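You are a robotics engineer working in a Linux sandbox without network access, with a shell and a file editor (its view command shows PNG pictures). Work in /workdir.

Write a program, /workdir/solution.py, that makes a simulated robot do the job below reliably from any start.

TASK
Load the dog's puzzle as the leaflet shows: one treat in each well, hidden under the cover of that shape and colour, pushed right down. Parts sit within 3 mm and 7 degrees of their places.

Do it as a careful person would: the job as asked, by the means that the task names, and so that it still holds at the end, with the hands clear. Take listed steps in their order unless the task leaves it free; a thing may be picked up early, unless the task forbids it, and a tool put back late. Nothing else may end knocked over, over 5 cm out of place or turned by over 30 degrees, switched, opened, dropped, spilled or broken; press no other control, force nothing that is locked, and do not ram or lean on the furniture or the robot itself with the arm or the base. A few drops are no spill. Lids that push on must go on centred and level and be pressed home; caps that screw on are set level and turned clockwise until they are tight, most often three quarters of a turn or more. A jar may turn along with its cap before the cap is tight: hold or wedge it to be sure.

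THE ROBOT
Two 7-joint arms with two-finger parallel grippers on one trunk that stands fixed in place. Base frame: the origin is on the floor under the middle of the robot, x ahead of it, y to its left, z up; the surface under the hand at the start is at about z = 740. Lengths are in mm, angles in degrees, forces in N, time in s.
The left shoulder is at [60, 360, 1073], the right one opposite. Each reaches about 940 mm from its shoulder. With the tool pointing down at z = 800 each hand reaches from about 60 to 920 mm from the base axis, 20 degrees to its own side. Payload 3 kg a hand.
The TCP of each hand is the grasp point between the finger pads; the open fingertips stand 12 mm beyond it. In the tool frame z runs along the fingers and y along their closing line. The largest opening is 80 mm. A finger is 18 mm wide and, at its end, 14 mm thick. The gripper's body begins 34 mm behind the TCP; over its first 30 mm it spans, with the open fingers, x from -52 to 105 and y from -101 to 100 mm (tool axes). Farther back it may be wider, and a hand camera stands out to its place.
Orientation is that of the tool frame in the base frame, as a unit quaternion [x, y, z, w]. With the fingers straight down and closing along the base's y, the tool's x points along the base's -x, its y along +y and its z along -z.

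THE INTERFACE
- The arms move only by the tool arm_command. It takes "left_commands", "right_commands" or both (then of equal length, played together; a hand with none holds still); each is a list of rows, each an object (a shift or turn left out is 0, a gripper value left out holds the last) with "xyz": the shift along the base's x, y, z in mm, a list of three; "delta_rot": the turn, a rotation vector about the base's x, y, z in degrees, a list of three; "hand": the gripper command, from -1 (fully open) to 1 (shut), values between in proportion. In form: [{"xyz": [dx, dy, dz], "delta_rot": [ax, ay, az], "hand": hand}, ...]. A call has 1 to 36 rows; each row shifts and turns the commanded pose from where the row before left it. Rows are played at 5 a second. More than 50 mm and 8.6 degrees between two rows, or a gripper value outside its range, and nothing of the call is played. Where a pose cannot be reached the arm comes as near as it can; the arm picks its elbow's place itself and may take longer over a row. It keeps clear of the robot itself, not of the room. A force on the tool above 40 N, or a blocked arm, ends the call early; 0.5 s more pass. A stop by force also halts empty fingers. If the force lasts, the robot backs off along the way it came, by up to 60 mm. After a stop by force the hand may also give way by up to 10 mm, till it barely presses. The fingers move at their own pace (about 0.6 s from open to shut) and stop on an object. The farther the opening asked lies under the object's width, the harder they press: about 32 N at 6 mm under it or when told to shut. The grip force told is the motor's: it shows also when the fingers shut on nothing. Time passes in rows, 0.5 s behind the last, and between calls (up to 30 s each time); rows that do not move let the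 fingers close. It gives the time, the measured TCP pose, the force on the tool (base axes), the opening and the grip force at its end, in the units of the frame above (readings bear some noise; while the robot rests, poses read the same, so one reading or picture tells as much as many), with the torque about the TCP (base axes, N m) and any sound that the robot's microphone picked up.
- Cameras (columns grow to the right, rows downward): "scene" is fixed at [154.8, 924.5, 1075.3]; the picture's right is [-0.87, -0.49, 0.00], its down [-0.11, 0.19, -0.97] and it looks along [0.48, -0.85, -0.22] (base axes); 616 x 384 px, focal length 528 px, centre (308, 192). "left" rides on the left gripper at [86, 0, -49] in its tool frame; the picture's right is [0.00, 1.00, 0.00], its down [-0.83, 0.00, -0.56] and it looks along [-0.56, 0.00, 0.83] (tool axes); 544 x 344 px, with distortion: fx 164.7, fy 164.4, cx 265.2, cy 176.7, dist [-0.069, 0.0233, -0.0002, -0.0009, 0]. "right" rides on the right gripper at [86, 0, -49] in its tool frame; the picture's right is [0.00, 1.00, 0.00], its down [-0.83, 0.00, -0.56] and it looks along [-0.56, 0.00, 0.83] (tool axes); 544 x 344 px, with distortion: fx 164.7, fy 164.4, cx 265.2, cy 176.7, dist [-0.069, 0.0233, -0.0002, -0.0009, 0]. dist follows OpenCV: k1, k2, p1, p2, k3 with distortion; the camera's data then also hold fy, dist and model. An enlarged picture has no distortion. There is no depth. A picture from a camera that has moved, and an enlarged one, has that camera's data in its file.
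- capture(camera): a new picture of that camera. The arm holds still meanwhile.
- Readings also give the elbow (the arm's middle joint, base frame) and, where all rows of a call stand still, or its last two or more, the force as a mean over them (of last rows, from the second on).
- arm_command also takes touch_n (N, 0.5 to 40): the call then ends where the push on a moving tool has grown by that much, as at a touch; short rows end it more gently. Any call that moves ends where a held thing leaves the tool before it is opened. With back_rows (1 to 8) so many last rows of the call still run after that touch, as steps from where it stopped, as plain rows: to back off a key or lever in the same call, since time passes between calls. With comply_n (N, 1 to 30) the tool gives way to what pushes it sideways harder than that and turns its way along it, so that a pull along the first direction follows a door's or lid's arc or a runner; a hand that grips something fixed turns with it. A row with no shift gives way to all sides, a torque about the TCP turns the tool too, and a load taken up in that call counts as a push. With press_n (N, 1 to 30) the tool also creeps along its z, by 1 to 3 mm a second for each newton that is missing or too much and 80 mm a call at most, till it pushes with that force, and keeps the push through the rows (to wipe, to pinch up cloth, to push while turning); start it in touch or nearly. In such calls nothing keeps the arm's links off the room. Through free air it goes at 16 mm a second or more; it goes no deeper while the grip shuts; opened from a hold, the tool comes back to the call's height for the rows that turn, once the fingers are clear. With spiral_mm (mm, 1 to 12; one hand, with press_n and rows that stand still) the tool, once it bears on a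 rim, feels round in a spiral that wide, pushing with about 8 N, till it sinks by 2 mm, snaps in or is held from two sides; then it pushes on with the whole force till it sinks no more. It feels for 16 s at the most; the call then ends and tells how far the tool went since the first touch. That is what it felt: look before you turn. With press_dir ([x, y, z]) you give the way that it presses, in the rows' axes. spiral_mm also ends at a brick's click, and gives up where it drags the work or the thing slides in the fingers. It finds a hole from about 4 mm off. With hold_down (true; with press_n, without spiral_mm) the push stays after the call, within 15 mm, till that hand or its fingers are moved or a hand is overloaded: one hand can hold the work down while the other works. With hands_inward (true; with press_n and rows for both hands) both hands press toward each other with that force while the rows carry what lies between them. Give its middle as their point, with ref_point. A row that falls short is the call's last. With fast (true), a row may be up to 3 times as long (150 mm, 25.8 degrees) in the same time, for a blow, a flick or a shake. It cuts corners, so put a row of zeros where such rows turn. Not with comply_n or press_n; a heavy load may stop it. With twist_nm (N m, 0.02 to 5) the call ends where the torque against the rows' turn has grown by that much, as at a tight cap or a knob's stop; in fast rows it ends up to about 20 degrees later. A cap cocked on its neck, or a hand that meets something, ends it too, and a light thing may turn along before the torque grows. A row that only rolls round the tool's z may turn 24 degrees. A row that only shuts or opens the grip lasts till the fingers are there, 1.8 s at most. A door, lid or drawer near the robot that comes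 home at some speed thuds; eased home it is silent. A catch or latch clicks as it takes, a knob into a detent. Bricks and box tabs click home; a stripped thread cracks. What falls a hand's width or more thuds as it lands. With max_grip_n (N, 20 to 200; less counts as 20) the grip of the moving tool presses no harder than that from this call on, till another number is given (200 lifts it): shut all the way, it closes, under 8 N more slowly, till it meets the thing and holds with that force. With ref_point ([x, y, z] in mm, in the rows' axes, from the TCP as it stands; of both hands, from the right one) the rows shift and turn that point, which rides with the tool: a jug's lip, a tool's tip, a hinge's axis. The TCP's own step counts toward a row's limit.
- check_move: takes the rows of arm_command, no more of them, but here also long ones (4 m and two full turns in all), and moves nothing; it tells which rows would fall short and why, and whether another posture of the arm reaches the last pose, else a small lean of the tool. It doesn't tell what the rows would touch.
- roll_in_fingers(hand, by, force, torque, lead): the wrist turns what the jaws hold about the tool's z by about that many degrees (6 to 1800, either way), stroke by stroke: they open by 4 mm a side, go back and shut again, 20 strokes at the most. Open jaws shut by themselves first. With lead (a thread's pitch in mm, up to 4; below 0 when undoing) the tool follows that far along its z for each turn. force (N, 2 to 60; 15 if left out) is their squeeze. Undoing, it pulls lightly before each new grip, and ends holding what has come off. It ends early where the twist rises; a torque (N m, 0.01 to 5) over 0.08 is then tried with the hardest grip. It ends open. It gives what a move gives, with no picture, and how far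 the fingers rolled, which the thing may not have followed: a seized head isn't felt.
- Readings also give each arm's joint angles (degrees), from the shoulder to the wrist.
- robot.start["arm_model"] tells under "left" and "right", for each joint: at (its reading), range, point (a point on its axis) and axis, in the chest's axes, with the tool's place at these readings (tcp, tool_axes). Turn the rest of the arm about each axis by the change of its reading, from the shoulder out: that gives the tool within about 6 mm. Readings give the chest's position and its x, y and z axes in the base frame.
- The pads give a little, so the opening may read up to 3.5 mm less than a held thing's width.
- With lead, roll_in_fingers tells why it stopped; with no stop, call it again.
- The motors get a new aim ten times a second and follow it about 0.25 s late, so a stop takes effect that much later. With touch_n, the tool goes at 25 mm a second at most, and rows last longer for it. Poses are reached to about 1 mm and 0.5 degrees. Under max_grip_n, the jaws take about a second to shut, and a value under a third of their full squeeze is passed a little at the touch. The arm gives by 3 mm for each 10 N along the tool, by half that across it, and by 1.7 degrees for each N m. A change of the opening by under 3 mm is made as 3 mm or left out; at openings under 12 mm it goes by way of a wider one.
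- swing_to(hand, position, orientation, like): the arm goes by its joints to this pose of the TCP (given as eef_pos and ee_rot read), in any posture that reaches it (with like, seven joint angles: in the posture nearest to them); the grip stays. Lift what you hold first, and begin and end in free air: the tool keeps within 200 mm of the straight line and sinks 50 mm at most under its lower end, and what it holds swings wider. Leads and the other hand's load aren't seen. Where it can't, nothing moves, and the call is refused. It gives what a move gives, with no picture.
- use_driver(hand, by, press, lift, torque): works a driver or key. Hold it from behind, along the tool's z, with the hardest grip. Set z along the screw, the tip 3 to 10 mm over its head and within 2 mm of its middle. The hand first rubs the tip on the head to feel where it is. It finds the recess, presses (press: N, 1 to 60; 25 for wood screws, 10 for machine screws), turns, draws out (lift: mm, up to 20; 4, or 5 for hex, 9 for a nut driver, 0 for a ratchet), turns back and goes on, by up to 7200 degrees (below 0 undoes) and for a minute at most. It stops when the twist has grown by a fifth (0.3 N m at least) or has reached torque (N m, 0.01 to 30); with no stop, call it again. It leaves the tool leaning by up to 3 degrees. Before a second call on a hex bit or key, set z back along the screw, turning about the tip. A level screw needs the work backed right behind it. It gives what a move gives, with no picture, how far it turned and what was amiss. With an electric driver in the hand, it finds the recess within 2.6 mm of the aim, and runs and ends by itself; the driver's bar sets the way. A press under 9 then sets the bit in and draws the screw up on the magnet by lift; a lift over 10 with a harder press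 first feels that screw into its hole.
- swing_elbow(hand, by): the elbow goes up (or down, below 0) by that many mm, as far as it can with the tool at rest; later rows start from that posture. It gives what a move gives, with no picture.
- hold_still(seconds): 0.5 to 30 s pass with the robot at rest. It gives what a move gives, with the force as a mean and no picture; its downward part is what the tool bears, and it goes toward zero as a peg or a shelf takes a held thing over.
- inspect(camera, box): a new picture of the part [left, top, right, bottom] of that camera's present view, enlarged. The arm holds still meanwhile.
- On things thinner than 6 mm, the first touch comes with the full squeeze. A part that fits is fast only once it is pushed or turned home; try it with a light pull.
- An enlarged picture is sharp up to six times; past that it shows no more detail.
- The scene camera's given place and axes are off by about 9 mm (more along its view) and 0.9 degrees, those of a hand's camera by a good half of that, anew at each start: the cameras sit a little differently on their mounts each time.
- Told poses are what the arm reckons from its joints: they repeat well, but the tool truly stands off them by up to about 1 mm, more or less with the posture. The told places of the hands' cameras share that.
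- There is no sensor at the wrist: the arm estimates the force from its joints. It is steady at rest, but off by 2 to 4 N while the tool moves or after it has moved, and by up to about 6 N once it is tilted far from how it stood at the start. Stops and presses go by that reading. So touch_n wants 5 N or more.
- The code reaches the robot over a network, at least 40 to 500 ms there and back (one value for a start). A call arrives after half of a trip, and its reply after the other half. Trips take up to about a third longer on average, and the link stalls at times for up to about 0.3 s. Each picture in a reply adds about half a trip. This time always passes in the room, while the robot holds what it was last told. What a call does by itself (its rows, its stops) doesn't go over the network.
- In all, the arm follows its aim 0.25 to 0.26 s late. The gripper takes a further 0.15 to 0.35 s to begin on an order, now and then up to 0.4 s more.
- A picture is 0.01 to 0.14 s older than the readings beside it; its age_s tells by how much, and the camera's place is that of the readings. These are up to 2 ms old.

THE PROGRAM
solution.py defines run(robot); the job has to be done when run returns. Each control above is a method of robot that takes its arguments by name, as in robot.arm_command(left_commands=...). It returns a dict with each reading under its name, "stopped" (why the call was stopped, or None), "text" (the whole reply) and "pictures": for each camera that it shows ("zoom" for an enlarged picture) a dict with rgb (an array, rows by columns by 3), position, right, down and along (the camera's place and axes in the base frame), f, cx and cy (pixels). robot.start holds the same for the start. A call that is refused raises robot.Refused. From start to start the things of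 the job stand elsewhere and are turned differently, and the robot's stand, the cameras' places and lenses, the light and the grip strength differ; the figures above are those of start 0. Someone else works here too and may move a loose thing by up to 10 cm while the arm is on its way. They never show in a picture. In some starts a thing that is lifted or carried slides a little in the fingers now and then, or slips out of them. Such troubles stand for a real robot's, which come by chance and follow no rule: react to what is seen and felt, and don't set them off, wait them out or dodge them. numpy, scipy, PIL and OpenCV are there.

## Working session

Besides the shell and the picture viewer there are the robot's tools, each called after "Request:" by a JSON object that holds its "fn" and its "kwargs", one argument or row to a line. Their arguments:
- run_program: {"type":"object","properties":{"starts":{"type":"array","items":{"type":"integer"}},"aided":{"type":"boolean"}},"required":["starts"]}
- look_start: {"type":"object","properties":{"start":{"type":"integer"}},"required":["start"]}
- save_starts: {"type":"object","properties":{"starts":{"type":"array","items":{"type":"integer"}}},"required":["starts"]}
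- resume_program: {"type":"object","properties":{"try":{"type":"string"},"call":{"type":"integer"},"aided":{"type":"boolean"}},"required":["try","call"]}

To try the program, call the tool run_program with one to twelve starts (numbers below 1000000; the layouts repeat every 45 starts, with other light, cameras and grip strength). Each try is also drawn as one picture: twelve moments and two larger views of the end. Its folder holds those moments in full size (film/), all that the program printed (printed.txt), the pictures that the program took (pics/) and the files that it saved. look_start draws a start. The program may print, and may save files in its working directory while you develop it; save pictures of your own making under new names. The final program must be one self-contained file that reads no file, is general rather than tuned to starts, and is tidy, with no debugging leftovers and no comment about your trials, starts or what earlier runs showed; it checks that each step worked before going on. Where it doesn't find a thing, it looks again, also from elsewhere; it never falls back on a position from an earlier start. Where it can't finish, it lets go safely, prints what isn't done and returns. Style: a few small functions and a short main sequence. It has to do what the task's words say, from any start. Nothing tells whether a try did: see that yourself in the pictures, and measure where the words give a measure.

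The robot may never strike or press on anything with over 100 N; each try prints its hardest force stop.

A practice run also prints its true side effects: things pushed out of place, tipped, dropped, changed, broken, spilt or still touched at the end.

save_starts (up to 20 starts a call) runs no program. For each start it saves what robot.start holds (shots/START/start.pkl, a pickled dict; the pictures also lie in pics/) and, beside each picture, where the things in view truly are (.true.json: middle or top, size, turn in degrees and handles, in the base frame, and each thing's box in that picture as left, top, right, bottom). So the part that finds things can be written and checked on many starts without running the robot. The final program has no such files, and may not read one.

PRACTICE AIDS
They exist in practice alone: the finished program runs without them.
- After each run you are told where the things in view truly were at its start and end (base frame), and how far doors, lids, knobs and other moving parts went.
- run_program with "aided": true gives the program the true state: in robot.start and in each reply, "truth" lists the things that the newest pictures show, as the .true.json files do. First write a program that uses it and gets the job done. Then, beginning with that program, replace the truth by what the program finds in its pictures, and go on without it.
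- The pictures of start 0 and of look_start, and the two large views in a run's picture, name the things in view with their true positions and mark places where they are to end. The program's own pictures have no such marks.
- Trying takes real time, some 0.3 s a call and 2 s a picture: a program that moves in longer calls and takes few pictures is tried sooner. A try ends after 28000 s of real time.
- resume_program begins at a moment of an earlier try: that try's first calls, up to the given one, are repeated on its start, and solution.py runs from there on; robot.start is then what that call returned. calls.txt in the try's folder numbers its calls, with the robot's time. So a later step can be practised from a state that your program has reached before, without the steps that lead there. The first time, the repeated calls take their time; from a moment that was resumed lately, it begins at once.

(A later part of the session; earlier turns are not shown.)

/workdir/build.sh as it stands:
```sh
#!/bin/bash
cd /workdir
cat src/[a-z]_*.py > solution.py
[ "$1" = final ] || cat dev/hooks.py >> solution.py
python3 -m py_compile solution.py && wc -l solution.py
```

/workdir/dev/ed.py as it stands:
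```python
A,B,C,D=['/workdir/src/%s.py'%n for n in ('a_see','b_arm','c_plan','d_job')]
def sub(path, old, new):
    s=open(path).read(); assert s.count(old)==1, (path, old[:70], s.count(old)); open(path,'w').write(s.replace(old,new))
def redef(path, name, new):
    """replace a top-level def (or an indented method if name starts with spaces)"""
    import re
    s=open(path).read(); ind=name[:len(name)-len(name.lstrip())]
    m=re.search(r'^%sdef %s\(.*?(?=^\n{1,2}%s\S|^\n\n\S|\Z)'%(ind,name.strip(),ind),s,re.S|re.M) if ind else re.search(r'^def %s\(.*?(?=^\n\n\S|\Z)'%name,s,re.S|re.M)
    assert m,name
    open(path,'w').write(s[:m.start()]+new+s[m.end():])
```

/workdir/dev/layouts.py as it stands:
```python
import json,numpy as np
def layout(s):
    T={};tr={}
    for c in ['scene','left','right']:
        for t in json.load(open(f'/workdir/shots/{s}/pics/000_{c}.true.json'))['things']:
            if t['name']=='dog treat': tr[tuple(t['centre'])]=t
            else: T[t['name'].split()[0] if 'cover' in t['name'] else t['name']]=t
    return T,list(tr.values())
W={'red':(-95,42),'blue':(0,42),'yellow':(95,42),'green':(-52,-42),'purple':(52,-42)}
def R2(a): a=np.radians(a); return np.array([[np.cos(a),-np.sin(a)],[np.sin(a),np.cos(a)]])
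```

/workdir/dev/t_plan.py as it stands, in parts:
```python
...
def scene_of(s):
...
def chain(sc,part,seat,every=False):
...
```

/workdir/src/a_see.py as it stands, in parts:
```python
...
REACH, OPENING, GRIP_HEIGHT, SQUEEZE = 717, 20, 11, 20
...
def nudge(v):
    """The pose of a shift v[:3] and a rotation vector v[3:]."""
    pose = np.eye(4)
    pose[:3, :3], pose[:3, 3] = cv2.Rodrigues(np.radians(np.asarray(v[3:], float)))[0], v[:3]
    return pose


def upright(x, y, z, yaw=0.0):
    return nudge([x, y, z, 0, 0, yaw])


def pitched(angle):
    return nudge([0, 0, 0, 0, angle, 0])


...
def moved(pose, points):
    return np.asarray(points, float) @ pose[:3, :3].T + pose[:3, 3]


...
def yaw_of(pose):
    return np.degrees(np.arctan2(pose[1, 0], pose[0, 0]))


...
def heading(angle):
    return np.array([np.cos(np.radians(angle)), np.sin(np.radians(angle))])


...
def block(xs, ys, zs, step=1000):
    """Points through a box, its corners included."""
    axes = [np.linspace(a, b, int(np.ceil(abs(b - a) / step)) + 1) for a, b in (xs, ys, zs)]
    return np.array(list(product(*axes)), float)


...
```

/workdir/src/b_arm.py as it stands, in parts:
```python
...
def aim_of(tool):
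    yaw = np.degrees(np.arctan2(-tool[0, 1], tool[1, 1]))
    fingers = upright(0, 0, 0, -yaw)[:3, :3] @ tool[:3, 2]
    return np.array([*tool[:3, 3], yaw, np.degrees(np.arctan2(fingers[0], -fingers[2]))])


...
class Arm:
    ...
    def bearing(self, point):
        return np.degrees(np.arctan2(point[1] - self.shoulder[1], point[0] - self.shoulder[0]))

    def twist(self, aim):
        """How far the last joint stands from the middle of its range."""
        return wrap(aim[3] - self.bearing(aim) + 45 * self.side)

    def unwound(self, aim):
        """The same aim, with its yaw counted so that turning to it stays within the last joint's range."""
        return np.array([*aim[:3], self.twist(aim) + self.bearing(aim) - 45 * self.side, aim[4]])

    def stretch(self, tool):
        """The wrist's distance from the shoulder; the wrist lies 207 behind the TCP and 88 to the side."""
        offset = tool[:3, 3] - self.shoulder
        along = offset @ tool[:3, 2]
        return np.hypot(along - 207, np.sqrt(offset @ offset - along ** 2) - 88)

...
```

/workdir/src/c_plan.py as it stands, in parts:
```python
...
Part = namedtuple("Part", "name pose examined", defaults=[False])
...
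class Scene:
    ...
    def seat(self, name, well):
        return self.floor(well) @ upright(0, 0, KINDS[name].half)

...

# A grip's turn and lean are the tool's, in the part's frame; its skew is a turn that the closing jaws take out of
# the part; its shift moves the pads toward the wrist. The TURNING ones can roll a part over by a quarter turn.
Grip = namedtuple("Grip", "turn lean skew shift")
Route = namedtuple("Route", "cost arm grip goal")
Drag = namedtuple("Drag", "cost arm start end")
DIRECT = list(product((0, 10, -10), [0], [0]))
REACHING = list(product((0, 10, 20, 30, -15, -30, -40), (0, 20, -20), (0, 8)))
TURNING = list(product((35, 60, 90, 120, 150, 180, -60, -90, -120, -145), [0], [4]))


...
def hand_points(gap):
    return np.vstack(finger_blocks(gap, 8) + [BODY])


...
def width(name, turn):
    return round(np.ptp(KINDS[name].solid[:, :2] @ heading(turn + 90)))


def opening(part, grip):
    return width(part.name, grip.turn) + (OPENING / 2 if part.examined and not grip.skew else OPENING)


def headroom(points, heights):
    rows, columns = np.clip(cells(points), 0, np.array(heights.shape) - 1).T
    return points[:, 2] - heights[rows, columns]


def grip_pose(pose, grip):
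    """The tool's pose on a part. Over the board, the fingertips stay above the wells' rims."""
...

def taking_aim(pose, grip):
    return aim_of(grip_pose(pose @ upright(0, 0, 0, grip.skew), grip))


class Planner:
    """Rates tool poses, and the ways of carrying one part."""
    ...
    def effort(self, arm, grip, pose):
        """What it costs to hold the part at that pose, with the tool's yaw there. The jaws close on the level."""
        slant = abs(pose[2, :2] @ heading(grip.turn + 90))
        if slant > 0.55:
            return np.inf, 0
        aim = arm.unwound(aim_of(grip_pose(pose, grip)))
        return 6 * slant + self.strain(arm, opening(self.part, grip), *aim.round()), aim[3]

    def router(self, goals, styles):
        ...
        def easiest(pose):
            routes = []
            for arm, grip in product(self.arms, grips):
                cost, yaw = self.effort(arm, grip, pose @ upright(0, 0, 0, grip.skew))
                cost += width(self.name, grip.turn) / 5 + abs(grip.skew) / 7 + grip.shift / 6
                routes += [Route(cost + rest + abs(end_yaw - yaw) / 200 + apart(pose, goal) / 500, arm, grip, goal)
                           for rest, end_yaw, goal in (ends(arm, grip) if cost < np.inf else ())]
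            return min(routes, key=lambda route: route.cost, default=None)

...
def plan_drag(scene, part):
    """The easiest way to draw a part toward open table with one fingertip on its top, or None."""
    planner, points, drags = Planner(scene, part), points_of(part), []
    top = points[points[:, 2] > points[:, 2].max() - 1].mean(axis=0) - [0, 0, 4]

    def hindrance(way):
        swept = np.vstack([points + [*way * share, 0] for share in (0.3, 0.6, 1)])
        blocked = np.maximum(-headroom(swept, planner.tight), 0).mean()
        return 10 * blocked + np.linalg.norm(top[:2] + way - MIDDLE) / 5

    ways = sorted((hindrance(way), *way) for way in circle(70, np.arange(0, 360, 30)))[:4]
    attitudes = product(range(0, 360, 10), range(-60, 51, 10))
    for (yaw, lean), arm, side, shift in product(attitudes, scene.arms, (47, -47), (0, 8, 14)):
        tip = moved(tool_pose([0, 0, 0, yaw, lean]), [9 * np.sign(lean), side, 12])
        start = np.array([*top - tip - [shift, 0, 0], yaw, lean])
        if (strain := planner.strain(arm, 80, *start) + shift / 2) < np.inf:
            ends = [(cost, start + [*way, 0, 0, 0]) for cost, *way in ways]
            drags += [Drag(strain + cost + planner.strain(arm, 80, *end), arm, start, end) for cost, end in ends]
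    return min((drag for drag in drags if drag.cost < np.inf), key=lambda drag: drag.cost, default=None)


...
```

View /workdir/runs/019_start30/film.png

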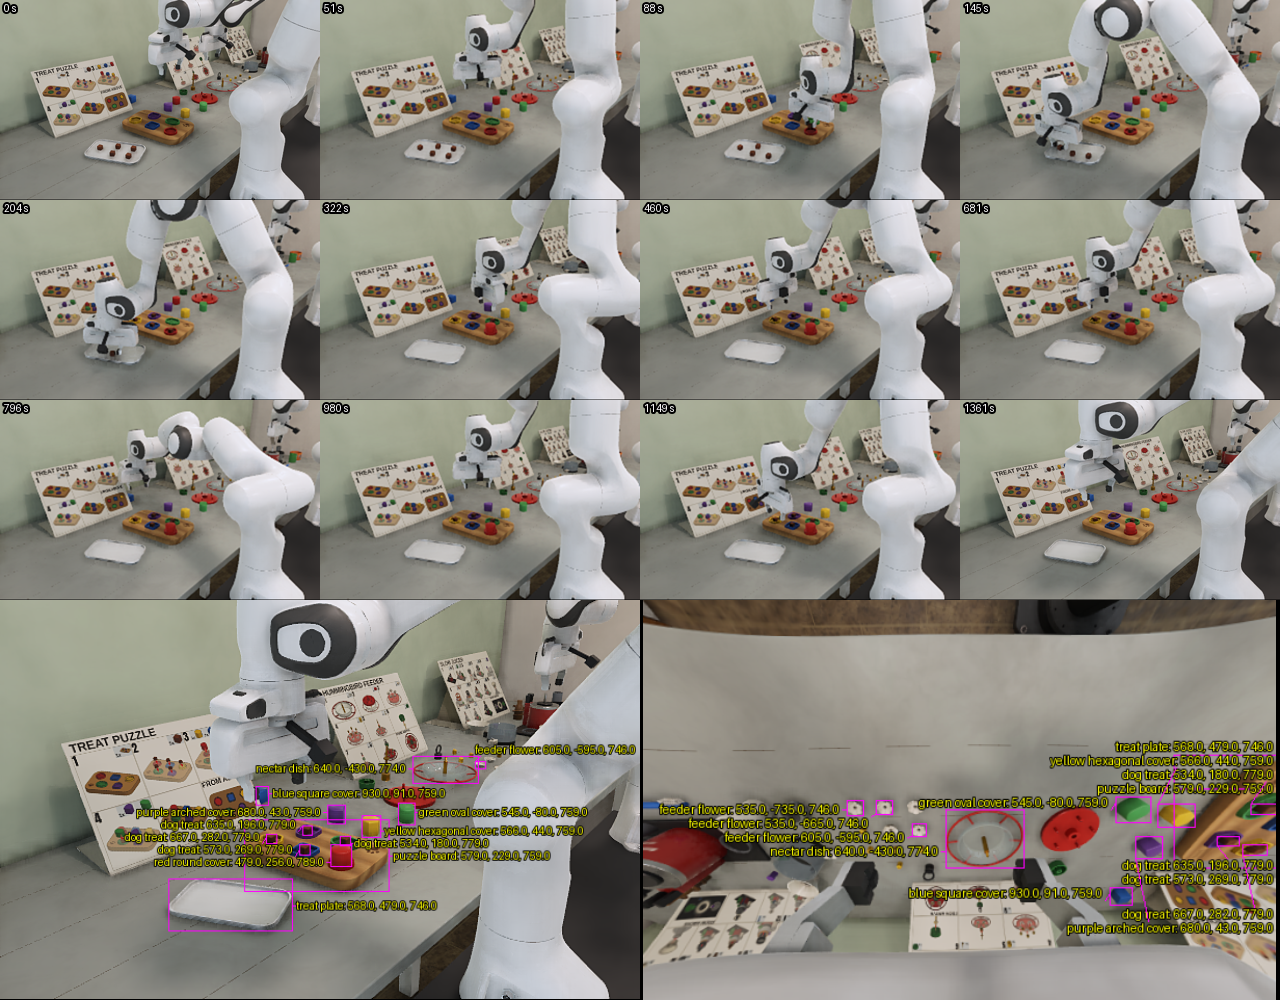

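```bash
cd /workdir && for r in 017 018; do echo == $r; awk '/load \(.blue., .blue/{c++} c>=1' runs/${r}_start30/log.txt | cut -c1-200 | grep -v "wide" | head -24; tail -1 runs/${r}_start30/log.txt; done; cat dev/t_plan.py; cat dev/t_drag.py
```

```text
== 017
load ('blue', 'blue')
 plan blue [908.3  91.7 759.    6.2   0. ] NONE
 plan drag left [890.1  45.8 788.6 170.  -45. ] [829.4  10.8 788.6 170.  -45. ] cost 79.5
  L t259 n31  [ 890.3   46.3  860.1 -190.3  -44.9] gap 14.0 F [1.1, -0.4, 0.4] J [  10   71   16   54  -56   18 -132] 
  L t261 n1  [ 890.3   46.3  860.1 -190.3  -44.8] gap 80.0 F [1.1, -0.4, 0.5] J [  10   71   16   54  -56   18 -132] 
lower (array([890.1,  45.8, 788.6, 170. , -45. ]), np.float64(786.6))
  L t263 n7  [ 890.5   45.3  802.7 -189.9  -45. ] gap 80.0 F [0.8, 0.9, 2.9] J [  12   80   14   44  -55   16 -132] 
  L t265 n13 {'touch_n': 6} [ 891.4   45.3  793.6 -189.8  -45.2] gap 80.0 F [0.9, 4.3, 2.2] J [  13   82   14   41  -55   17 -133] stopped in row 10 (left hand): the force on the tool changed by as mu
  L t270 n21 {'touch_n': 20} [ 828.8   13.1  793.6 -190.3  -45. ] gap 80.0 F [1.8, 1.7, 5.2] J [  20   68    1   64  -66    8 -108] 
SETBACK the blue cover could not be gripped where it was and has been drawn aside pic 57
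recover blue
  L t272 n5  [ 827.5   11.5  857.8 -190.2  -44.9] gap 80.0 F [1.6, 1.3, 2.0] J [  18   59    5   71  -64   11 -112] 
find_parts 
  L t280 n36  [ 523.4  284.3 1050.3  -28.2   -6.8] gap 80.0 F [0.8, 2.3, 0.2] J [  8  -8   2 130  -2  65 -17] 
  L t282 n8  [ 470.   330.  1049.6    0.2    0.1] gap 80.0 F [0.3, 2.1, 1.6] J [  3 -22   1 145   0  57   4] 
  L t291 n35  [ 637.5  252.   865.5 -186.5   -0. ] gap 80.0 F [-1.2, -0.9, 0.9] J [  16   24   -5  119    4   37 -178] 
  L t296 n17  [ 575.1  339.1  865.  -101.3   -0.1] gap 80.0 F [-0.3, 0.3, 0.7] J [  25   16  -22  134   11   32 -106] 
  L t301 n17  [480.1 276.2 864.7 -11.    0. ] gap 80.0 F [-0.5, 1.0, 1.6] J [ 43   4 -31 151   5  25  -3] 
  L t306 n17  [536.3 184.8 864.7  73.7  -0.1] gap 80.0 F [0.7, 1.6, 0.1] J [ 58  17 -36 136  19  32  81] 
   fallen blue [559. 261. 789.   0.   0.] -> [559. 261. 789. -90.  90.] match 0.00 pics [59, 60, 61, 62]
  L t314 n19  [ 609.8  200.  1049.6    0.2   -0.2] gap 80.0 F [-2.0, 1.4, 2.4] J [ 33   6 -17 115   2  60  15] 
  L t318 n13  [769.5  86.3 864.6 -21.2   0.4] gap 80.0 F [0.3, -0.2, 0.9] J [ 28  53 -11  69  10  59  -5] 
   fallen blue [844.  57. 759.   0.   0.] -> [847.7  60.3 759.8  95.2   0.2] match 1.00 pics [64]
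review 
END 10 pics 170 real 1466 leaflets [array([ 835., -429.,  740.,    2.,    0.]), array([832., 375., 740.,  -4.,   0.])]
== 018
load ('blue', 'blue')
 plan blue [907.5  91.9 759.    6.2   0. ] NONE
 plan drag NONE
SETBACK the blue cover is out of reach pic 53
recover blue
find_parts 
  L t264 n12  [ 470.8  329.7 1050.3   -0.1   -0. ] gap 14.4 F [-0.9, 3.6, 1.5] J [ -6 -23  10 145   4  57   0] 
   standing blue [907.  90. 759.   0.   0.] -> [905.9  91.2 759.    6.3   0. ] match 1.00 pic 55
review 
  L t268 n10  [580.1 229.1 949.3 -39.2   0.1] gap 14.4 F [0.7, 2.1, 2.1] J [  0   8  14 129  -2  44 -23] 
   fit look_into measure_well red [480.9 256.9 770.    7.5   0. ] d [ 0.4  0.3 -0.1  0.   0. ] match 0.98 pic 56
   fit misfit measure red [481.3 257.2 788.9   7.5   0. ] d [-1.  -0.2  0.   0.   0. ] match 0.75 pic 56
   sits [-1.  -0.2  0. ] 5 True
   fit look_into measure_well blue [575.1 269.3 770.    7.5   0. ] d [ 0.2 -0.1 -0.1 -0.1  0. ] match 0.96 pic 57
   fit misfit measure treat [575.3 269.2 778.9   7.4   0. ] d [ 0.   1.  -0.   0.6  0. ] match 1.00 pic 57
   sits [0.  1.  0.6] 2.2 True
   fit look_into measure_well green [534.2 181.2 770.    7.5   0. ] d [-0.2  0.2  0.3 -0.1  0. ] match 1.00 pic 58
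   fit misfit measure treat [534.1 181.4 779.3   7.4   0. ] d [ 0.1 -0.1 -0.   0.2  0. ] match 0.75 pic 58
   sits [ 0.1 -0.1  0.2] 2.2 True
   fit look_into measure_well purple [637.3 195.3 770.    7.5   0. ] d [-0.6  0.5  0.1 -0.1  0. ] match 1.00 pic 59
   fit misfit measure treat [636.6 195.8 779.1   7.4   0. ] d [ 0.5  0.7 -0.  -0.2  0. ] match 1.00 pic 59
   sits [ 0.5  0.7 -0.2] 2.2 True
   fit look_into measure_well yellow [669.3 281.7 770.    7.5   0. ] d [-0.5 -0.2  0.1 -0.1  0. ] match 1.00 pic 60
   fit misfit measure treat [668.8 281.5 779.1   7.4   0. ] d [ 0.6  0.3 -0.   0.6  0. ] match 1.00 pic 60
END 10 pics 140 real 1002 leaflets [array([ 838., -429.,  740.,    2.,    0.]), array([829., 375., 740.,  -4.,   0.])]
import sys,time,pickle; sys.path[:0]=['/workdir/dev']
from layouts import layout
exec(''.join(open(f'/workdir/src/{f}.py').read() for f in ['a_see','b_arm','c_plan']))
np.set_printoptions(suppress=True,linewidth=200,precision=1)
class Rb: pass
def scene_of(s):
    r=Rb(); r.start=pickle.load(open(f'/workdir/shots/{s}/start.pkl','rb')); sc=Scene(r); T,tr=layout(s); b=T['puzzle board']
    sc.board=upright(*b['centre'][:2],BOARD,b['yaw'])
    sc.loose=[Part(k,upright(*T[k]['centre'],T[k]['yaw'])) for k in WELLS]+[Part('treat',upright(*t['centre'],t['yaw'])) for t in tr]
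    LF={4:(901,231,-4),11:(937,186,-8),5:(877,243,0),9:(943,276,2),10:(826,129,-2),20:(868,192,0),30:(832,378,-4)}
    if 'puzzle leaflet' in T: l=T['puzzle leaflet']; sc.leaflets=[upright(*l['centre'][:2],TABLE,l['yaw']+90)@upright(-96.5,0,0)]
    elif s in LF: sc.leaflets=[upright(*LF[s][:2],TABLE,LF[s][2])]
    f=T['feeder']['centre']
    sc.clutter=np.linalg.norm(GRID-f[:2],axis=-1)<75
    tc=np.mean([t['centre'][:2] for t in tr],0)
    sc.bare=(GRID[...,0]>f[0]-385)&(np.linalg.norm(GRID-tc,axis=-1)>115)&(GRID[...,1]>f[1]-120)&(np.linalg.norm(GRID-f[:2],axis=-1)>85)
    return sc
def chain(sc,part,seat,every=False):
    o=''
    for k in range(4):
        t0=time.time()
        r=plan(sc,part,seat)
        if not r:
            d=plan_drag(sc,part); sc.loose=[p for p in sc.loose if p is not part]
            if not d: o+=f' {part.name}:NONE'; break
            o+=f' drag:{d.arm.name[0].upper()}{d.start}>{d.end[:2]-d.start[:2]}[{time.time()-t0:.0f}s]'
            part=Part(part.name,upright(*(d.end-d.start)[:3])@part.pose); sc.loose.append(part); continue
        sc.loose=[p for p in sc.loose if p is not part]
        direct=apart(r.goal,seat)<1
        if every or r.grip.lean or not direct or (part.name=='green' and r.grip.turn%180): o+=f' {part.name[0]}:{r.arm.name[0].upper()}{tuple(r.grip)}{"" if direct else ">"+str(r.goal[:2,3])}'+(f'[{time.time()-t0:.0f}s]' if time.time()-t0>3 else '')
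        if direct: break
        part=Part(part.name,r.goal); sc.loose.append(part)
    return o
if __name__=='__main__':
  for s in map(int,sys.argv[1:]) if sys.argv[1:] else range(40):
    sc=scene_of(s); o=''
    for name,well in STEPS:
        seat=sc.seat(name,well); c=[p for p in sc.loose if p.name==name]
        if c: o+=chain(sc,min(c,key=lambda p:apart(p.pose,seat)),seat)
        sc.loaded.add((name,well))
    if o: print(s,o,flush=True)
from t_plan import *
for s in (30,34):
  for dx,dy in ((0,0),(4,0),(8,0),(12,0),(0,6),(0,12),(16,-6)):
    sc=scene_of(s); part=[p for p in sc.loose if p.name=='blue'][0]; new=Part('blue',upright(dx,dy,0)@part.pose); sc.loose=[new if p is part else p for p in sc.loose]
    t0=time.time(); d=plan_drag(sc,new); print(s,dx,dy,d and (d.arm.name,d.start,round(d.cost,1)),'%.1fs'%(time.time()-t0))
```

```bash
cd /workdir && grep -n "plan blue\|plan drag\|SETBACK" runs/018_start30/log.txt | cut -c1-200; awk '/plan drag left/{c++} c>=1' runs/018_start30/log.txt | cut -c1-200 | head -8; python3 - <<'E'
import sys; sys.path[:0]=['dev']
from t_plan import *
for s in range(40):
    sc=scene_of(s)
    d=[(min(np.linalg.norm(p.pose[:3,3]+[0,0,11]-a.shoulder) for a in sc.arms),p.name,p.pose[:2,3]) for p in sc.loose]
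    m=max(d,key=lambda t:t[0])
    if m[0]>860: print(s,round(m[0]),m[1],m[2], [a.shoulder for a in sc.arms], [ (l[:2,3],round(yaw_of(l))) for l in sc.leaflets])
E
```

```text
218: plan blue [907.5  91.9 759.    6.2   0. ] NONE
219: plan drag NONE
220:SETBACK the blue cover is out of reach pic 53
244: plan blue [905.9  91.2 759.    6.3   0. ] NONE
245: plan drag left [895.8  44.2 788.5 180.  -45. ] [835.2   9.2 788.5 180.  -45. ] cost 78.7
252:SETBACK the blue cover could not be gripped where it was and has been drawn aside pic 60
286: plan blue [890.8  77.8 761.9  95.2   1.1] NONE
287: plan drag left [866.4  38.3 791.5 330.   30. ] [796.4  38.3 791.5 330.   30. ] cost 63.9
293:SETBACK the blue cover could not be gripped where it was and has been drawn aside pic 72
326: plan blue [820.4  77.1 762.   94.9   1.3] left (270, 10, 0, 0) goal [575.1 269.3 789.   97.5   0. ] cost 15.5
360:SETBACK the treat is no longer in the middle of the blue well pic 87
410: plan blue [421.   45.  759.5   4.9   1.3] left (270, 0, 0, 0) goal [575.1 269.3 789.    7.5   0. ] cost 8.7
419:SETBACK the blue cover slipped out of the fingers pic 99
450: plan blue [ 481.2   90.8  759.6 -156.3  179.6] right (270, -145, 0, 4) goal [430.  -45.  759.8 180.   90. ] cost 55.0
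466: plan blue [430.  -45.  759.8 180.   90. ] right (270, -60, 0, 4) goal [430. -45. 759. 180.   0.] cost 28.7
485: plan blue [430. -45. 759. 180.   0.] left (90, 0, 0, 0) goal [ 575.1  269.3  789.  -172.5    0. ] cost 8.7
550:SETBACK the purple cover slipped out of the fingers pic 119
 plan drag left [895.8  44.2 788.5 180.  -45. ] [835.2   9.2 788.5 180.  -45. ] cost 78.7
  L t278 n31  [ 896.    44.9  860.6 -179.7  -45. ] gap 14.4 F [0.4, 1.2, 2.3] J [  14   72   14   48  -61   26 -119] 
  L t280 n1  [ 896.    45.   860.6 -179.7  -45. ] gap 80.0 F [0.5, 1.3, 2.3] J [  14   72   14   48  -61   26 -119] 
lower (array([895.8,  44.2, 788.5, 180. , -45. ]), np.float64(786.5))
  L t282 n7  [ 896.1   44.2  802.2 -180.2  -45.1] gap 80.0 F [1.8, 2.6, 2.1] J [  15   83   14   36  -59   25 -122] 
  L t285 n13 {'touch_n': 6} [ 896.4   44.7  793.6 -180.2  -45.3] gap 80.0 F [0.3, 2.4, 2.6] J [  16   86   14   32  -58   26 -123] stopped in row 11 (left hand): the force on the tool changed by as mu
  L t290 n21 {'touch_n': 20} [ 834.2    9.7  791.4 -179.9  -44.7] gap 80.0 F [1.5, 0.5, 0.5] J [ 21  69   4  61 -70  19 -98] 
SETBACK the blue cover could not be gripped where it was and has been drawn aside pic 60
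1 913 blue [854. -26.] [array([  60.,  360., 1073.]), array([  60.2, -360. , 1073. ])] [(array([930. , 101.1]), -6)]
4 901 blue [851. -54.] [array([  59.9,  360. , 1073.1]), array([  60.1, -360. , 1073.1])] [(array([901., 231.]), -4)]
5 886 purple [816.  11.] [array([  60. ,  359.9, 1073. ]), array([  60. , -360.1, 1073. ])] [(array([877., 243.]), 0)]
9 911 blue [862.  51.] [array([  60. ,  359.9, 1073.1]), array([  60.2, -360.1, 1073.1])] [(array([943., 276.]), 2)]
11 920 red [885. -87.] [array([  59.8,  359.9, 1073.1]), array([  60. , -360.1, 1073.1])] [(array([937., 186.]), -8)]
14 887 blue [846. -82.] [array([  59.8,  359.9, 1073. ]), array([  60. , -360.1, 1073. ])] [(array([779.6, 204.6]), 2)]
16 888 blue [ 859. -117.] [array([  60. ,  360.1, 1072.9]), array([  60.2, -359.9, 1072.9])] []
17 865 purple [814. -63.] [array([  59.9,  360.2, 1072.9]), array([  60.1, -359.8, 1072.9])] []
21 895 blue [829.  16.] [array([  59.9,  360. , 1072.8]), array([  60.1, -360. , 1072.8])] []
23 895 blue [824.   5.] [array([  60. ,  360.1, 1072.9]), array([  60.2, -359.9, 1072.9])] [(array([929.5,  93.3]), 1)]
25 863 blue [813. -66.] [array([  60.,  360., 1073.]), array([  60., -360., 1073.])] [(array([802.9, 186.6]), 5)]
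30 941 blue [909.  93.] [array([  59.7,  360.1, 1073. ]), array([  59.9, -359.9, 1073. ])] [(array([832., 378.]), -4)]
31 925 blue [873. -39.] [array([  59.8,  360.1, 1073.1]), array([  60. , -359.9, 1073.1])] []
34 932 blue [875. -23.] [array([  60. ,  360.1, 1072.9]), array([  60.2, -359.9, 1072.9])] [(array([833.6, 285.9]), 3)]
38 890 red [ 894. -287.] [array([  60. ,  360. , 1073.1]), array([  60.2, -360. , 1073.1])] [(array([908.4,  77.6]), 8)]
```

```bash
cd /workdir && cat > dev/t_far.py <<'E'
from t_plan import *
for s in (30,34):
    sc=scene_of(s); part=[p for p in sc.loose if p.name=='blue'][0]
    pl=Planner(sc,part); res=[]
    for arm,turn,lean,skew,shift,aside in product(sc.arms,(0,90,180,270),(30,40,45,50,55,60,-30,-40,-45,-50,-55,-60),(0,10,-10,20,-20,30,-30),(8,14,20),(0,8,-8,15,-15)):
        g=Grip(turn,lean,skew,shift); w=40*(np.cos(np.radians(skew))+abs(np.sin(np.radians(skew))))
        if w+2*abs(aside)+8>80: continue
        tool=grip_pose(part.pose@upright(0,0,0,skew),g)@upright(0,aside,0); aim=arm.unwound(aim_of(tool))
        st=arm.stretch(tool)
        if st>717: continue
        pts=moved(tool,hand_points(80 if aside else 60)); hr=headroom(pts,pl.tight).min()
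        tw=arm.twist(aim); out=tool[:2,2]@heading(arm.bearing(aim))
        if hr>1 and abs(tw)<152-abs(lean)/2: res.append((shift,abs(aside),arm.name,turn,lean,skew,aside,round(st),round(hr),round(tw),round(out,2), headroom(pts,pl.roomy).min()>1))
    print(s,len(res))
    for r in sorted(res)[:25]: print('  ',r)
E
cd dev && python3 t_far.py
```

```text
30 5
   (14, 8, 'left', 270, -60, 20, -8, 715, 7, -91, np.float64(0.63), np.False_)
   (14, 8, 'left', 270, -55, 20, -8, 716, 13, -91, np.float64(0.59), np.False_)
   (20, 8, 'left', 270, -60, 20, -8, 711, 7, -91, np.float64(0.62), np.False_)
   (20, 8, 'left', 270, -55, 20, -8, 712, 13, -91, np.float64(0.59), np.False_)
   (20, 8, 'left', 270, -50, 20, -8, 714, 15, -91, np.float64(0.55), np.False_)
34 169
   (8, 0, 'right', 0, 30, -30, 0, 715, 15, -36, np.float64(0.49), np.True_)
   (8, 0, 'right', 90, -60, 20, 0, 704, 7, 103, np.float64(0.74), np.False_)
   (8, 0, 'right', 90, -60, 30, 0, 700, 7, 113, np.float64(0.8), np.True_)
   (8, 0, 'right', 90, -55, 20, 0, 705, 8, 103, np.float64(0.7), np.False_)
   (8, 0, 'right', 90, -55, 30, 0, 700, 13, 113, np.float64(0.76), np.True_)
   (8, 0, 'right', 90, -50, 20, 0, 707, 4, 103, np.float64(0.65), np.False_)
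   (8, 0, 'right', 90, -50, 30, 0, 701, 15, 113, np.float64(0.71), np.True_)
   (8, 0, 'right', 90, -45, 30, 0, 704, 14, 113, np.float64(0.66), np.True_)
   (8, 0, 'right', 90, -40, 30, 0, 707, 14, 113, np.float64(0.6), np.True_)
   (8, 8, 'left', 90, -60, 20, -8, 717, 7, -119, np.float64(0.83), np.False_)
   (8, 8, 'left', 90, -60, 30, -8, 716, 7, -109, np.float64(0.78), np.True_)
   (8, 8, 'left', 90, -55, 20, -8, 716, 8, -119, np.float64(0.79), np.False_)
   (8, 8, 'left', 90, -55, 30, -8, 716, 13, -109, np.float64(0.74), np.True_)
   (8, 8, 'left', 90, -50, 20, -8, 716, 3, -119, np.float64(0.74), np.False_)
   (8, 8, 'right', 0, 30, -30, -8, 716, 15, -36, np.float64(0.49), np.False_)
   (8, 8, 'right', 0, 30, -30, 8, 714, 15, -37, np.float64(0.5), np.True_)
   (8, 8, 'right', 0, 30, -20, 8, 715, 11, -27, np.float64(0.47), np.False_)
   (8, 8, 'right', 90, -60, 20, -8, 708, 7, 103, np.float64(0.73), np.False_)
   (8, 8, 'right', 90, -60, 20, 8, 699, 7, 104, np.float64(0.74), np.False_)
   (8, 8, 'right', 90, -60, 30, -8, 703, 7, 113, np.float64(0.8), np.True_)
   (8, 8, 'right', 90, -60, 30, 8, 698, 7, 114, np.float64(0.81), np.True_)
   (8, 8, 'right', 90, -55, 20, -8, 709, 8, 103, np.float64(0.69), np.False_)
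   (8, 8, 'right', 90, -55, 20, 8, 700, 13, 104, np.float64(0.7), np.False_)
   (8, 8, 'right', 90, -55, 30, -8, 703, 13, 113, np.float64(0.76), np.True_)
   (8, 8, 'right', 90, -55, 30, 8, 698, 13, 114, np.float64(0.76), np.True_)
```

```bash
cd /workdir && cat > dev/t_far2.py <<'E'
from t_plan import *
s=30
sc=scene_of(s); part=[p for p in sc.loose if p.name=='blue'][0]
pl=Planner(sc,part); arm=sc.arms[0]; top=part.pose[:3,3]+[0,0,15]
res=[]
for yaw,lean,roll,side in product(range(0,360,10),range(-60,61,10),(0,10,-10,20,-20,30,-30),(1,-1)):
    R=upright(0,0,0,yaw)@nudge([0,0,0,roll,0,0])@pitched(180-lean)
    tips=moved(R,block((-9,9),(side*40,side*54),(12,12))); tip=tips[tips[:,2]<tips[:,2].min()+.5].mean(0)
    tool=R.copy(); tool[:3,3]=top-tip
    hr=headroom(moved(tool,hand_points(80)),pl.tight).min()
    aim=aim_of(tool); tw=arm.twist(aim)
    if hr>1 and abs(tw)<152-abs(lean)/2: res.append((round(arm.stretch(tool),1),yaw,lean,roll,side,round(hr),round(tw),round(tool[:2,2]@heading(arm.bearing(aim)),2)))
for r in sorted(res)[:14]: print(r)
print()
for r in sorted(r for r in res if r[3]==0)[:8]: print(r)
E
cd dev && python3 t_far2.py
```

```text
(np.float64(705.8), 60, 30, -20, -1, 1, 122, np.float64(0.4))
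(np.float64(708.5), 300, 20, 20, 1, 1, 5, np.float64(0.47))
(np.float64(709.4), 80, 0, -20, -1, 2, 143, np.float64(0.34))
(np.float64(709.4), 320, 30, 20, 1, 1, 25, np.float64(0.57))
(np.float64(710.9), 240, -40, 20, 1, 1, -58, np.float64(0.4))
(np.float64(711.4), 70, 20, -20, -1, 1, 132, np.float64(0.34))
(np.float64(713.1), 80, 10, -20, -1, 2, 142, np.float64(0.31))
(np.float64(715.4), 170, -50, -10, -1, 17, -125, np.float64(0.73))
(np.float64(716.5), 310, 20, 20, 1, 1, 15, np.float64(0.46))
(np.float64(717.2), 290, 10, 20, 1, 2, -5, np.float64(0.37))
(np.float64(718.2), 10, 60, -30, 1, 7, 75, np.float64(0.88))
(np.float64(718.2), 70, 30, -20, -1, 1, 132, np.float64(0.32))
(np.float64(718.2), 190, -60, 30, -1, 22, -105, np.float64(0.88))
(np.float64(718.2), 250, -30, 20, 1, 1, -48, np.float64(0.32))

(np.float64(719.2), 180, -60, 0, -1, 25, -115, np.float64(0.81))
(np.float64(720.7), 170, -40, 0, -1, 11, -125, np.float64(0.63))
(np.float64(720.7), 350, 40, 0, 1, 11, 55, np.float64(0.63))
(np.float64(722.6), 180, -50, 0, -1, 33, -115, np.float64(0.72))
(np.float64(729.1), 190, -60, 0, -1, 25, -105, np.float64(0.75))
(np.float64(731.4), 0, 40, 0, 1, 18, 65, np.float64(0.6))
(np.float64(731.4), 180, -40, 0, -1, 33, -115, np.float64(0.6))
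(np.float64(734.4), 190, -50, 0, -1, 33, -105, np.float64(0.66))
```

```bash
cd /workdir && cat > /tmp/e.py <<'E'
import sys; sys.path[:0]=['/workdir/dev']
from ed import *
sub(C,'''# A grip's turn and lean are the tool's, in the part's frame; its skew is a turn that the closing jaws take out of
# the part; its shift moves the pads toward the wrist. The TURNING ones can roll a part over by a quarter turn.
Grip = namedtuple("Grip", "turn lean skew shift")''','''# A grip's turn and lean are the tool's, in the part's frame; its shift moves the pads toward the wrist; the closing
# jaws turn the part by its skew and push it aside. The TURNING ones can roll a part over by a quarter turn.
Grip = namedtuple("Grip", "turn lean shift skew aside", defaults=[0, 0, 0])''')
sub(C,'''DIRECT = list(product((0, 10, -10), [0], [0]))
REACHING = list(product((0, 10, 20, 30, -15, -30, -40), (0, 20, -20), (0, 8)))
TURNING = list(product((35, 60, 90, 120, 150, 180, -60, -90, -120, -145), [0], [4]))
''','''DIRECT = [(0,), (10,), (-10,)]
REACHING = [*product((0, 10, 20, 30, -15, -30, -40), (0, 8), (0, 20, -20)),
            *product((42, -48, -55), (13, 17, 21), (0, 20, -20), (0, 9, -9))]
TURNING = list(product((35, 60, 90, 120, 150, 180, -60, -90, -120, -145), [4]))
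''')
redef(C,'opening','''def opening(part, grip):
    room = OPENING / 2 if part.examined and not grip.skew else OPENING
    return min(width(part.name, grip.turn) + room + 2 * abs(grip.aside), 80)
''')
redef(C,'taking_aim','''def squeezed(pose, grip):
    """The pose that a part has once the jaws have closed on it."""
    return pose @ upright(0, 0, 0, grip.skew) @ upright(*grip.aside * heading(grip.turn + 90), 0)


def taking_aim(pose, grip):
    return aim_of(grip_pose(squeezed(pose, grip), grip))
''')
sub(C,"self.effort(arm, grip, pose @ upright(0, 0, 0, grip.skew))","self.effort(arm, grip, squeezed(pose, grip))")
sub(C,"abs(grip.skew) / 7 + grip.shift / 6","(grip.shift / 7) ** 2 + abs(grip.skew) / 7 + abs(grip.aside) / 3")
sub(C,"(47, -47), (0, 8, 14))","(47, -47), (0, 4, 8))")
E
python3 /tmp/e.py && cd dev && cat > t_drag.py <<'E'
from t_plan import *
for s in (30,34):
  for dx,dy in ((0,0),(-2,-1),(2,0),(4,0),(8,0),(0,3),(0,6),(0,12),(0,-6)):
    sc=scene_of(s); part=[p for p in sc.loose if p.name=='blue'][0]; new=Part('blue',upright(dx,dy,0)@part.pose); sc.loose=[new if p is part else p for p in sc.loose]
    print(s,dx,dy,chain(sc,new,sc.seat('blue','blue'),True),flush=True)
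E
python3 t_drag.py; python3 t_plan.py
```

```text
30 0 0  b:L(270, -55, 13, 20, -9)>[421.  45.] b:L(0, 0, 0, 0, 0)
30 -2 -1  b:L(270, -55, 21, 20, 0)>[421.  45.] b:L(0, 0, 0, 0, 0)
30 2 0  b:L(270, -55, 17, 20, -9)>[421.  45.] b:L(0, 0, 0, 0, 0)
30 4 0  b:L(270, -55, 21, 20, -9)>[421.  45.] b:L(0, 0, 0, 0, 0)
30 8 0  blue:NONE
30 0 3  b:L(270, -55, 13, 20, -9)>[421.  45.] b:L(0, 0, 0, 0, 0)
30 0 6  b:L(270, -55, 17, 20, -9)>[421.  45.] b:L(0, 0, 0, 0, 0)
30 0 12  b:L(270, -55, 17, 20, 0)>[421.  45.] b:L(0, 0, 0, 0, 0)
30 0 -6  b:L(270, -55, 21, 20, -9)>[421.  45.] b:L(0, 0, 0, 0, 0)
34 0 0  b:R(90, -48, 13, 20, 0)>[427.   3.] b:L(270, 0, 0, 0, 0)
34 -2 -1  b:R(90, -55, 13, 20, 0)>[427.   3.] b:L(270, 0, 0, 0, 0)
34 2 0  b:R(90, -48, 13, 20, 0)>[427.   3.] b:L(270, 0, 0, 0, 0)
34 4 0  b:R(90, -48, 13, 20, 0)>[427.   3.] b:L(270, 0, 0, 0, 0)
34 8 0  b:R(90, -55, 13, 20, 0)>[427.   3.] b:L(270, 0, 0, 0, 0)
34 0 3  b:R(90, -48, 13, 20, 0)>[427.   3.] b:L(270, 0, 0, 0, 0)
34 0 6  b:R(90, -48, 13, 20, 0)>[427.   3.] b:L(270, 0, 0, 0, 0)
34 0 12  b:R(90, -48, 13, 20, 0)>[427.   3.] b:L(270, 0, 0, 0, 0)
34 0 -6  b:R(90, -48, 13, 20, 0)>[427.   3.] b:L(270, 0, 0, 0, 0)
0  g:L(180, 10, 0, 0, 0)
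1  b:R(90, -30, 0, 0, 0)>[517. -18.]
4  r:R(120, 0, 0, 0, 0)>[514. -81.][3s] b:R(0, 30, 0, 0, 0)>[514. -81.]
5  b:L(270, 10, 0, 0, 0) p:L(180, 20, 0, -20, 0)>[604.  -9.]
6  b:R(270, 10, 0, 0, 0)
9  b:L(180, 20, 8, 0, 0)>[508.  90.]
11  r:R(120, 30, 0, 0, 0)>[520.  33.] b:L(90, 10, 0, 0, 0)
12  r:R(60, 10, 0, 0, 0)
14  b:R(90, 10, 8, 0, 0)>[685.  36.]
16  b:R(180, 10, 8, 0, 0)>[508.  90.] g:R(180, 0, 0, 0, 0)>[508.  90.]
17  b:R(180, 10, 0, 0, 0) p:R(180, 10, 0, 0, 0)
19  r:L(150, 10, 0, 0, 0)
20  r:R(150, 0, 0, 0, 0)>[583.  15.] b:L(270, 10, 0, 0, 0)
21  b:L(0, 20, 0, 0, 0)>[430.  45.]
23  b:R(270, 20, 0, 0, 0)>[496. -72.]
24  b:R(0, 10, 0, 0, 0)
25  b:R(90, 10, 0, 0, 0)
28  r:L(150, 10, 0, 0, 0)
30  b:L(270, -55, 13, 20, -9)>[421.  45.]
31  b:R(270, 35, 4, 0, 0)>[556. -27.]
33  b:L(180, 10, 0, 0, 0)
34  r:R(60, 0, 0, 0, 0)>[682.  24.] b:R(90, -48, 13, 20, 0)>[427.   3.]
38  r:R(120, 20, 0, 0, 0)>[583. -87.]
```

```bash
cd /workdir && python3 - <<'E'
import sys; sys.path[:0]=['/workdir/dev']
from ed import *
sub(C,"(grip.shift / 7) ** 2 + abs(grip.skew) / 7 + abs(grip.aside) / 3","(grip.shift / 6) ** 2 + abs(grip.skew) / 7 + abs(grip.aside) / 4")
E
./build.sh
```

```text
1331 solution.py
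```

Request:
{"fn": "run_program", "kwargs": {
  "starts": [30,34,31,38]
}}

```text
start 30: the program ran to its end; ended at 6123 s after 3532 calls; force stops 0; side effects: none; picture: runs/020_start30/film.png
truly, at the start (base frame, mm): puzzle board middle [579.0, 229.0, 759.0], turned 8.0 degrees; dog treat middle [499.0, 473.0, 753.0], turned -73.0 degrees; red round cover middle [705.0, -54.0, 759.0], turned -137.0 degrees; dog treat middle [522.0, 427.0, 753.0], turned -70.0 degrees; blue square cover middle [909.0, 93.0, 759.0], turned -84.0 degrees; dog treat middle [557.0, 503.0, 753.0], turned -56.0 degrees; yellow hexagonal cover middle [566.0, 44.0, 759.0], turned -64.0 degrees; dog treat middle [580.0, 456.0, 753.0], turned -61.0 degrees; green oval cover middle [545.0, -80.0, 759.0], turned 129.0 degrees; dog treat middle [627.0, 509.0, 753.0], turned -73.0 degrees; purple arched cover middle [680.0, 43.0, 759.0], turned -57.0 degrees; feeder cover middle [620.0, -205.0, 754.0], turned -90.0 degrees; ant moat middle [765.0, -195.0, 753.0], turned -90.0 degrees; hanger rod middle [765.0, -290.0, 795.0], turned 90.0 degrees; treat plate middle [568.0, 479.0, 746.0], turned -63.0 degrees; nectar dish middle [640.0, -430.0, 774.0], turned -90.0 degrees
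truly, at the end (base frame, mm): puzzle board middle [579.0, 229.0, 759.0], turned 8.0 degrees; dog treat middle [636.0, 196.0, 779.0], turned -82.0 degrees; red round cover middle [368.0, -832.0, 759.0], turned 138.0 degrees; dog treat middle [480.0, 256.0, 779.0], turned -83.0 degrees; blue square cover middle [909.0, 93.0, 759.0], turned -84.0 degrees; dog treat middle [533.0, 181.0, 779.0], turned -83.0 degrees; yellow hexagonal cover middle [566.0, 44.0, 759.0], turned -64.0 degrees; dog treat middle [573.0, 270.0, 779.0], turned -82.0 degrees; green oval cover middle [545.0, -80.0, 759.0], turned 129.0 degrees; dog treat middle [668.0, 283.0, 779.0], turned -83.0 degrees; purple arched cover middle [680.0, 43.0, 759.0], turned -57.0 degrees; treat plate middle [568.0, 479.0, 746.0], turned -63.0 degrees; feeder flower middle [535.0, -665.0, 746.0], turned -67.0 degrees; feeder flower middle [605.0, -595.0, 746.0], turned -21.0 degrees; feeder flower middle [535.0, -735.0, 746.0], turned -44.0 degrees; nectar dish middle [640.0, -430.0, 774.0], turned -90.0 degrees
Looking again: the red cover is not where it was.
Looking again: the red cover is not right down.
Looking again: no red cover was found.
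Looking again: no red cover was found.
Looking again: no red cover was found.
Looking again: no red cover was found.
Looking again: no red cover was found.
Looking again: no red cover was found.
Looking again: no red cover was found.
Looking again: no red cover was found.
Looking again: no red cover was found.
Looking again: no red cover was found.
Looking again: no red cover was found.
Looking again: no red cover was found.
Looking again: no red cover was found.
Looking again: no red cover was found.
Looking again: no red cover was found.
Looking again: no red cover was found.
Looking again: no red cover was found.
Looking again: no red cover was found.
Looking again: no red cover was found.
Looking again: no red cover was found.
Looking again: no red cover was found.
Looking again: no red cover was found.
Not done: the red cover is not in the red well.
Not done: the blue cover is not in the blue well.
Not done: the yellow cover is not in the yellow well.
Not done: the purple cover is not in the purple well.
Not done: the green cover is not in the green well.

start 34: the program ran to its end; ended at 870 s after 410 calls; force stops 0; side effects: none; picture: runs/020_start34/film.png
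truly, at the start (base frame, mm): puzzle board middle [584.0, 185.0, 759.0], turned -139.0 degrees; dog treat middle [523.0, 473.0, 753.0], turned -100.0 degrees; red round cover middle [767.0, -144.0, 759.0], turned -10.0 degrees; dog treat middle [523.0, 421.0, 753.0], turned -96.0 degrees; blue square cover middle [875.0, -23.0, 759.0], turned 61.0 degrees; dog treat middle [588.0, 473.0, 753.0], turned -82.0 degrees; yellow hexagonal cover middle [449.0, -103.0, 759.0], turned -62.0 degrees; dog treat middle [588.0, 421.0, 753.0], turned -88.0 degrees; green oval cover middle [534.0, -110.0, 759.0], turned -46.0 degrees; dog treat middle [653.0, 448.0, 753.0], turned -99.0 degrees; purple arched cover middle [664.0, -81.0, 759.0], turned 60.0 degrees; treat plate middle [588.0, 447.0, 746.0], turned -90.0 degrees; feeder cover middle [620.0, -305.0, 754.0], turned -90.0 degrees; puzzle leaflet middle [930.0, 291.0, 873.0], turned -87.0 degrees; ant moat middle [765.0, -295.0, 753.0], turned -90.0 degrees; hanger rod middle [765.0, -390.0, 795.0], turned 90.0 degrees
truly, at the end (base frame, mm): puzzle board middle [584.0, 185.0, 759.0], turned -139.0 degrees; red round cover middle [682.0, 217.0, 789.0], turned 2.0 degrees; blue square cover middle [611.0, 155.0, 789.0], turned 41.0 degrees; dog treat middle [596.0, 252.0, 779.0], turned -49.0 degrees; yellow hexagonal cover middle [539.0, 92.0, 789.0], turned -79.0 degrees; green oval cover middle [597.0, 251.0, 789.0], turned 41.0 degrees; purple arched cover middle [519.0, 181.0, 789.0], turned -139.0 degrees; treat plate middle [588.0, 447.0, 746.0], turned -90.0 degrees; nectar dish middle [640.0, -530.0, 774.0], turned -90.0 degrees; feeder flower middle [605.0, -695.0, 746.0], turned -21.0 degrees;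 feeder flower middle [535.0, -765.0, 746.0], turned -67.0 degrees; feeder cover middle [620.0, -305.0, 754.0], turned -90.0 degrees
Looking again: the treat slipped out of the fingers.
Looking again: the green cover slipped out of the fingers.

start 31: the program ran to its end; ended at 459 s after 278 calls; force stops 0; side effects: none; picture: runs/020_start31/film.png
truly, at the start (base frame, mm): puzzle board middle [499.0, 216.0, 759.0], turned -176.0 degrees; dog treat middle [542.0, 449.0, 753.0], turned -92.0 degrees; red round cover middle [770.0, 0.0, 759.0], turned -97.0 degrees; dog treat middle [549.0, 397.0, 753.0], turned -89.0 degrees; blue square cover middle [873.0, -39.0, 759.0], turned 144.0 degrees; dog treat middle [607.0, 457.0, 753.0], turned -75.0 degrees; yellow hexagonal cover middle [672.0, -104.0, 759.0], turned -25.0 degrees; dog treat middle [614.0, 406.0, 753.0], turned -80.0 degrees; green oval cover middle [578.0, -130.0, 759.0], turned -166.0 degrees; dog treat middle [675.0, 440.0, 753.0], turned -92.0 degrees; purple arched cover middle [623.0, 60.0, 759.0], turned -107.0 degrees; feeder cover middle [670.0, -305.0, 754.0], turned -90.0 degrees; treat plate middle [610.0, 432.0, 746.0], turned -82.0 degrees; ant moat middle [815.0, -295.0, 753.0], turned -90.0 degrees; hanger rod middle [815.0, -390.0, 795.0], turned 90.0 degrees; nectar dish middle [690.0, -530.0, 774.0], turned -90.0 degrees
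truly, at the end (base frame, mm): puzzle board middle [499.0, 216.0, 759.0], turned -176.0 degrees; dog treat middle [408.0, 171.0, 779.0], turned -86.0 degrees; red round cover middle [597.0, 184.0, 789.0], turned -98.0 degrees; dog treat middle [597.0, 185.0, 779.0], turned -86.0 degrees; blue square cover middle [502.0, 177.0, 789.0], turned -176.0 degrees; dog treat middle [445.0, 254.0, 779.0], turned -86.0 degrees; yellow hexagonal cover middle [407.0, 170.0, 789.0], turned 4.0 degrees; dog treat middle [502.0, 177.0, 779.0], turned -86.0 degrees; green oval cover middle [548.0, 262.0, 789.0], turned -176.0 degrees; dog treat middle [547.0, 263.0, 779.0], turned -86.0 degrees; purple arched cover middle [444.0, 253.0, 789.0], turned -176.0 degrees; treat plate middle [610.0, 432.0, 746.0], turned -82.0 degrees; nectar dish middle [690.0, -530.0, 774.0], turned -90.0 degrees; feeder flower middle [585.0, -765.0, 746.0], turned -67.0 degrees; feeder flower middle [655.0, -695.0, 746.0], turned -21.0 degrees

start 38: the program ran to its end; ended at 588 s after 326 calls; force stops 0; side effects: none; picture: runs/020_start38/film.png
truly, at the start (base frame, mm): puzzle board middle [592.0, 99.0, 759.0], turned -11.0 degrees; dog treat middle [673.0, 400.0, 753.0], turned -89.0 degrees; red round cover middle [894.0, -287.0, 759.0], turned -94.0 degrees; dog treat middle [683.0, 349.0, 753.0], turned -85.0 degrees; blue square cover middle [785.0, -67.0, 759.0], turned -49.0 degrees; dog treat middle [737.0, 412.0, 753.0], turned -72.0 degrees; yellow hexagonal cover middle [713.0, -68.0, 759.0], turned 101.0 degrees; dog treat middle [747.0, 361.0, 753.0], turned -77.0 degrees; green oval cover middle [647.0, -249.0, 759.0], turned 128.0 degrees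; dog treat middle [805.0, 399.0, 753.0], turned -89.0 degrees; purple arched cover middle [700.0, -145.0, 759.0], turned -54.0 degrees; feeder cover middle [720.0, -405.0, 754.0], turned -90.0 degrees; puzzle leaflet middle [1004.0, 91.0, 873.0], turned -82.0 degrees; treat plate middle [742.0, 387.0, 746.0], turned -79.0 degrees; ant moat middle [865.0, -395.0, 753.0], turned -90.0 degrees; hanger rod middle [865.0, -490.0, 795.0], turned 90.0 degrees
truly, at the end (base frame, mm): puzzle board middle [592.0, 99.0, 759.0], turned -11.0 degrees; dog treat middle [694.0, 119.0, 779.0], turned -102.0 degrees; red round cover middle [507.0, 157.0, 789.0], turned -80.0 degrees; dog treat middle [507.0, 156.0, 779.0], turned -101.0 degrees; blue square cover middle [600.0, 138.0, 789.0], turned -11.0 degrees; dog treat middle [635.0, 49.0, 779.0], turned -102.0 degrees; yellow hexagonal cover middle [694.0, 119.0, 789.0], turned 109.0 degrees; dog treat middle [601.0, 140.0, 779.0], turned -102.0 degrees; green oval cover middle [533.0, 68.0, 789.0], turned 169.0 degrees; dog treat middle [533.0, 67.0, 779.0], turned -101.0 degrees; purple arched cover middle [635.0, 49.0, 789.0], turned -12.0 degrees
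Looking again: the treat slipped out of the fingers.
Looking again: the treat slipped out of the fingers.
```

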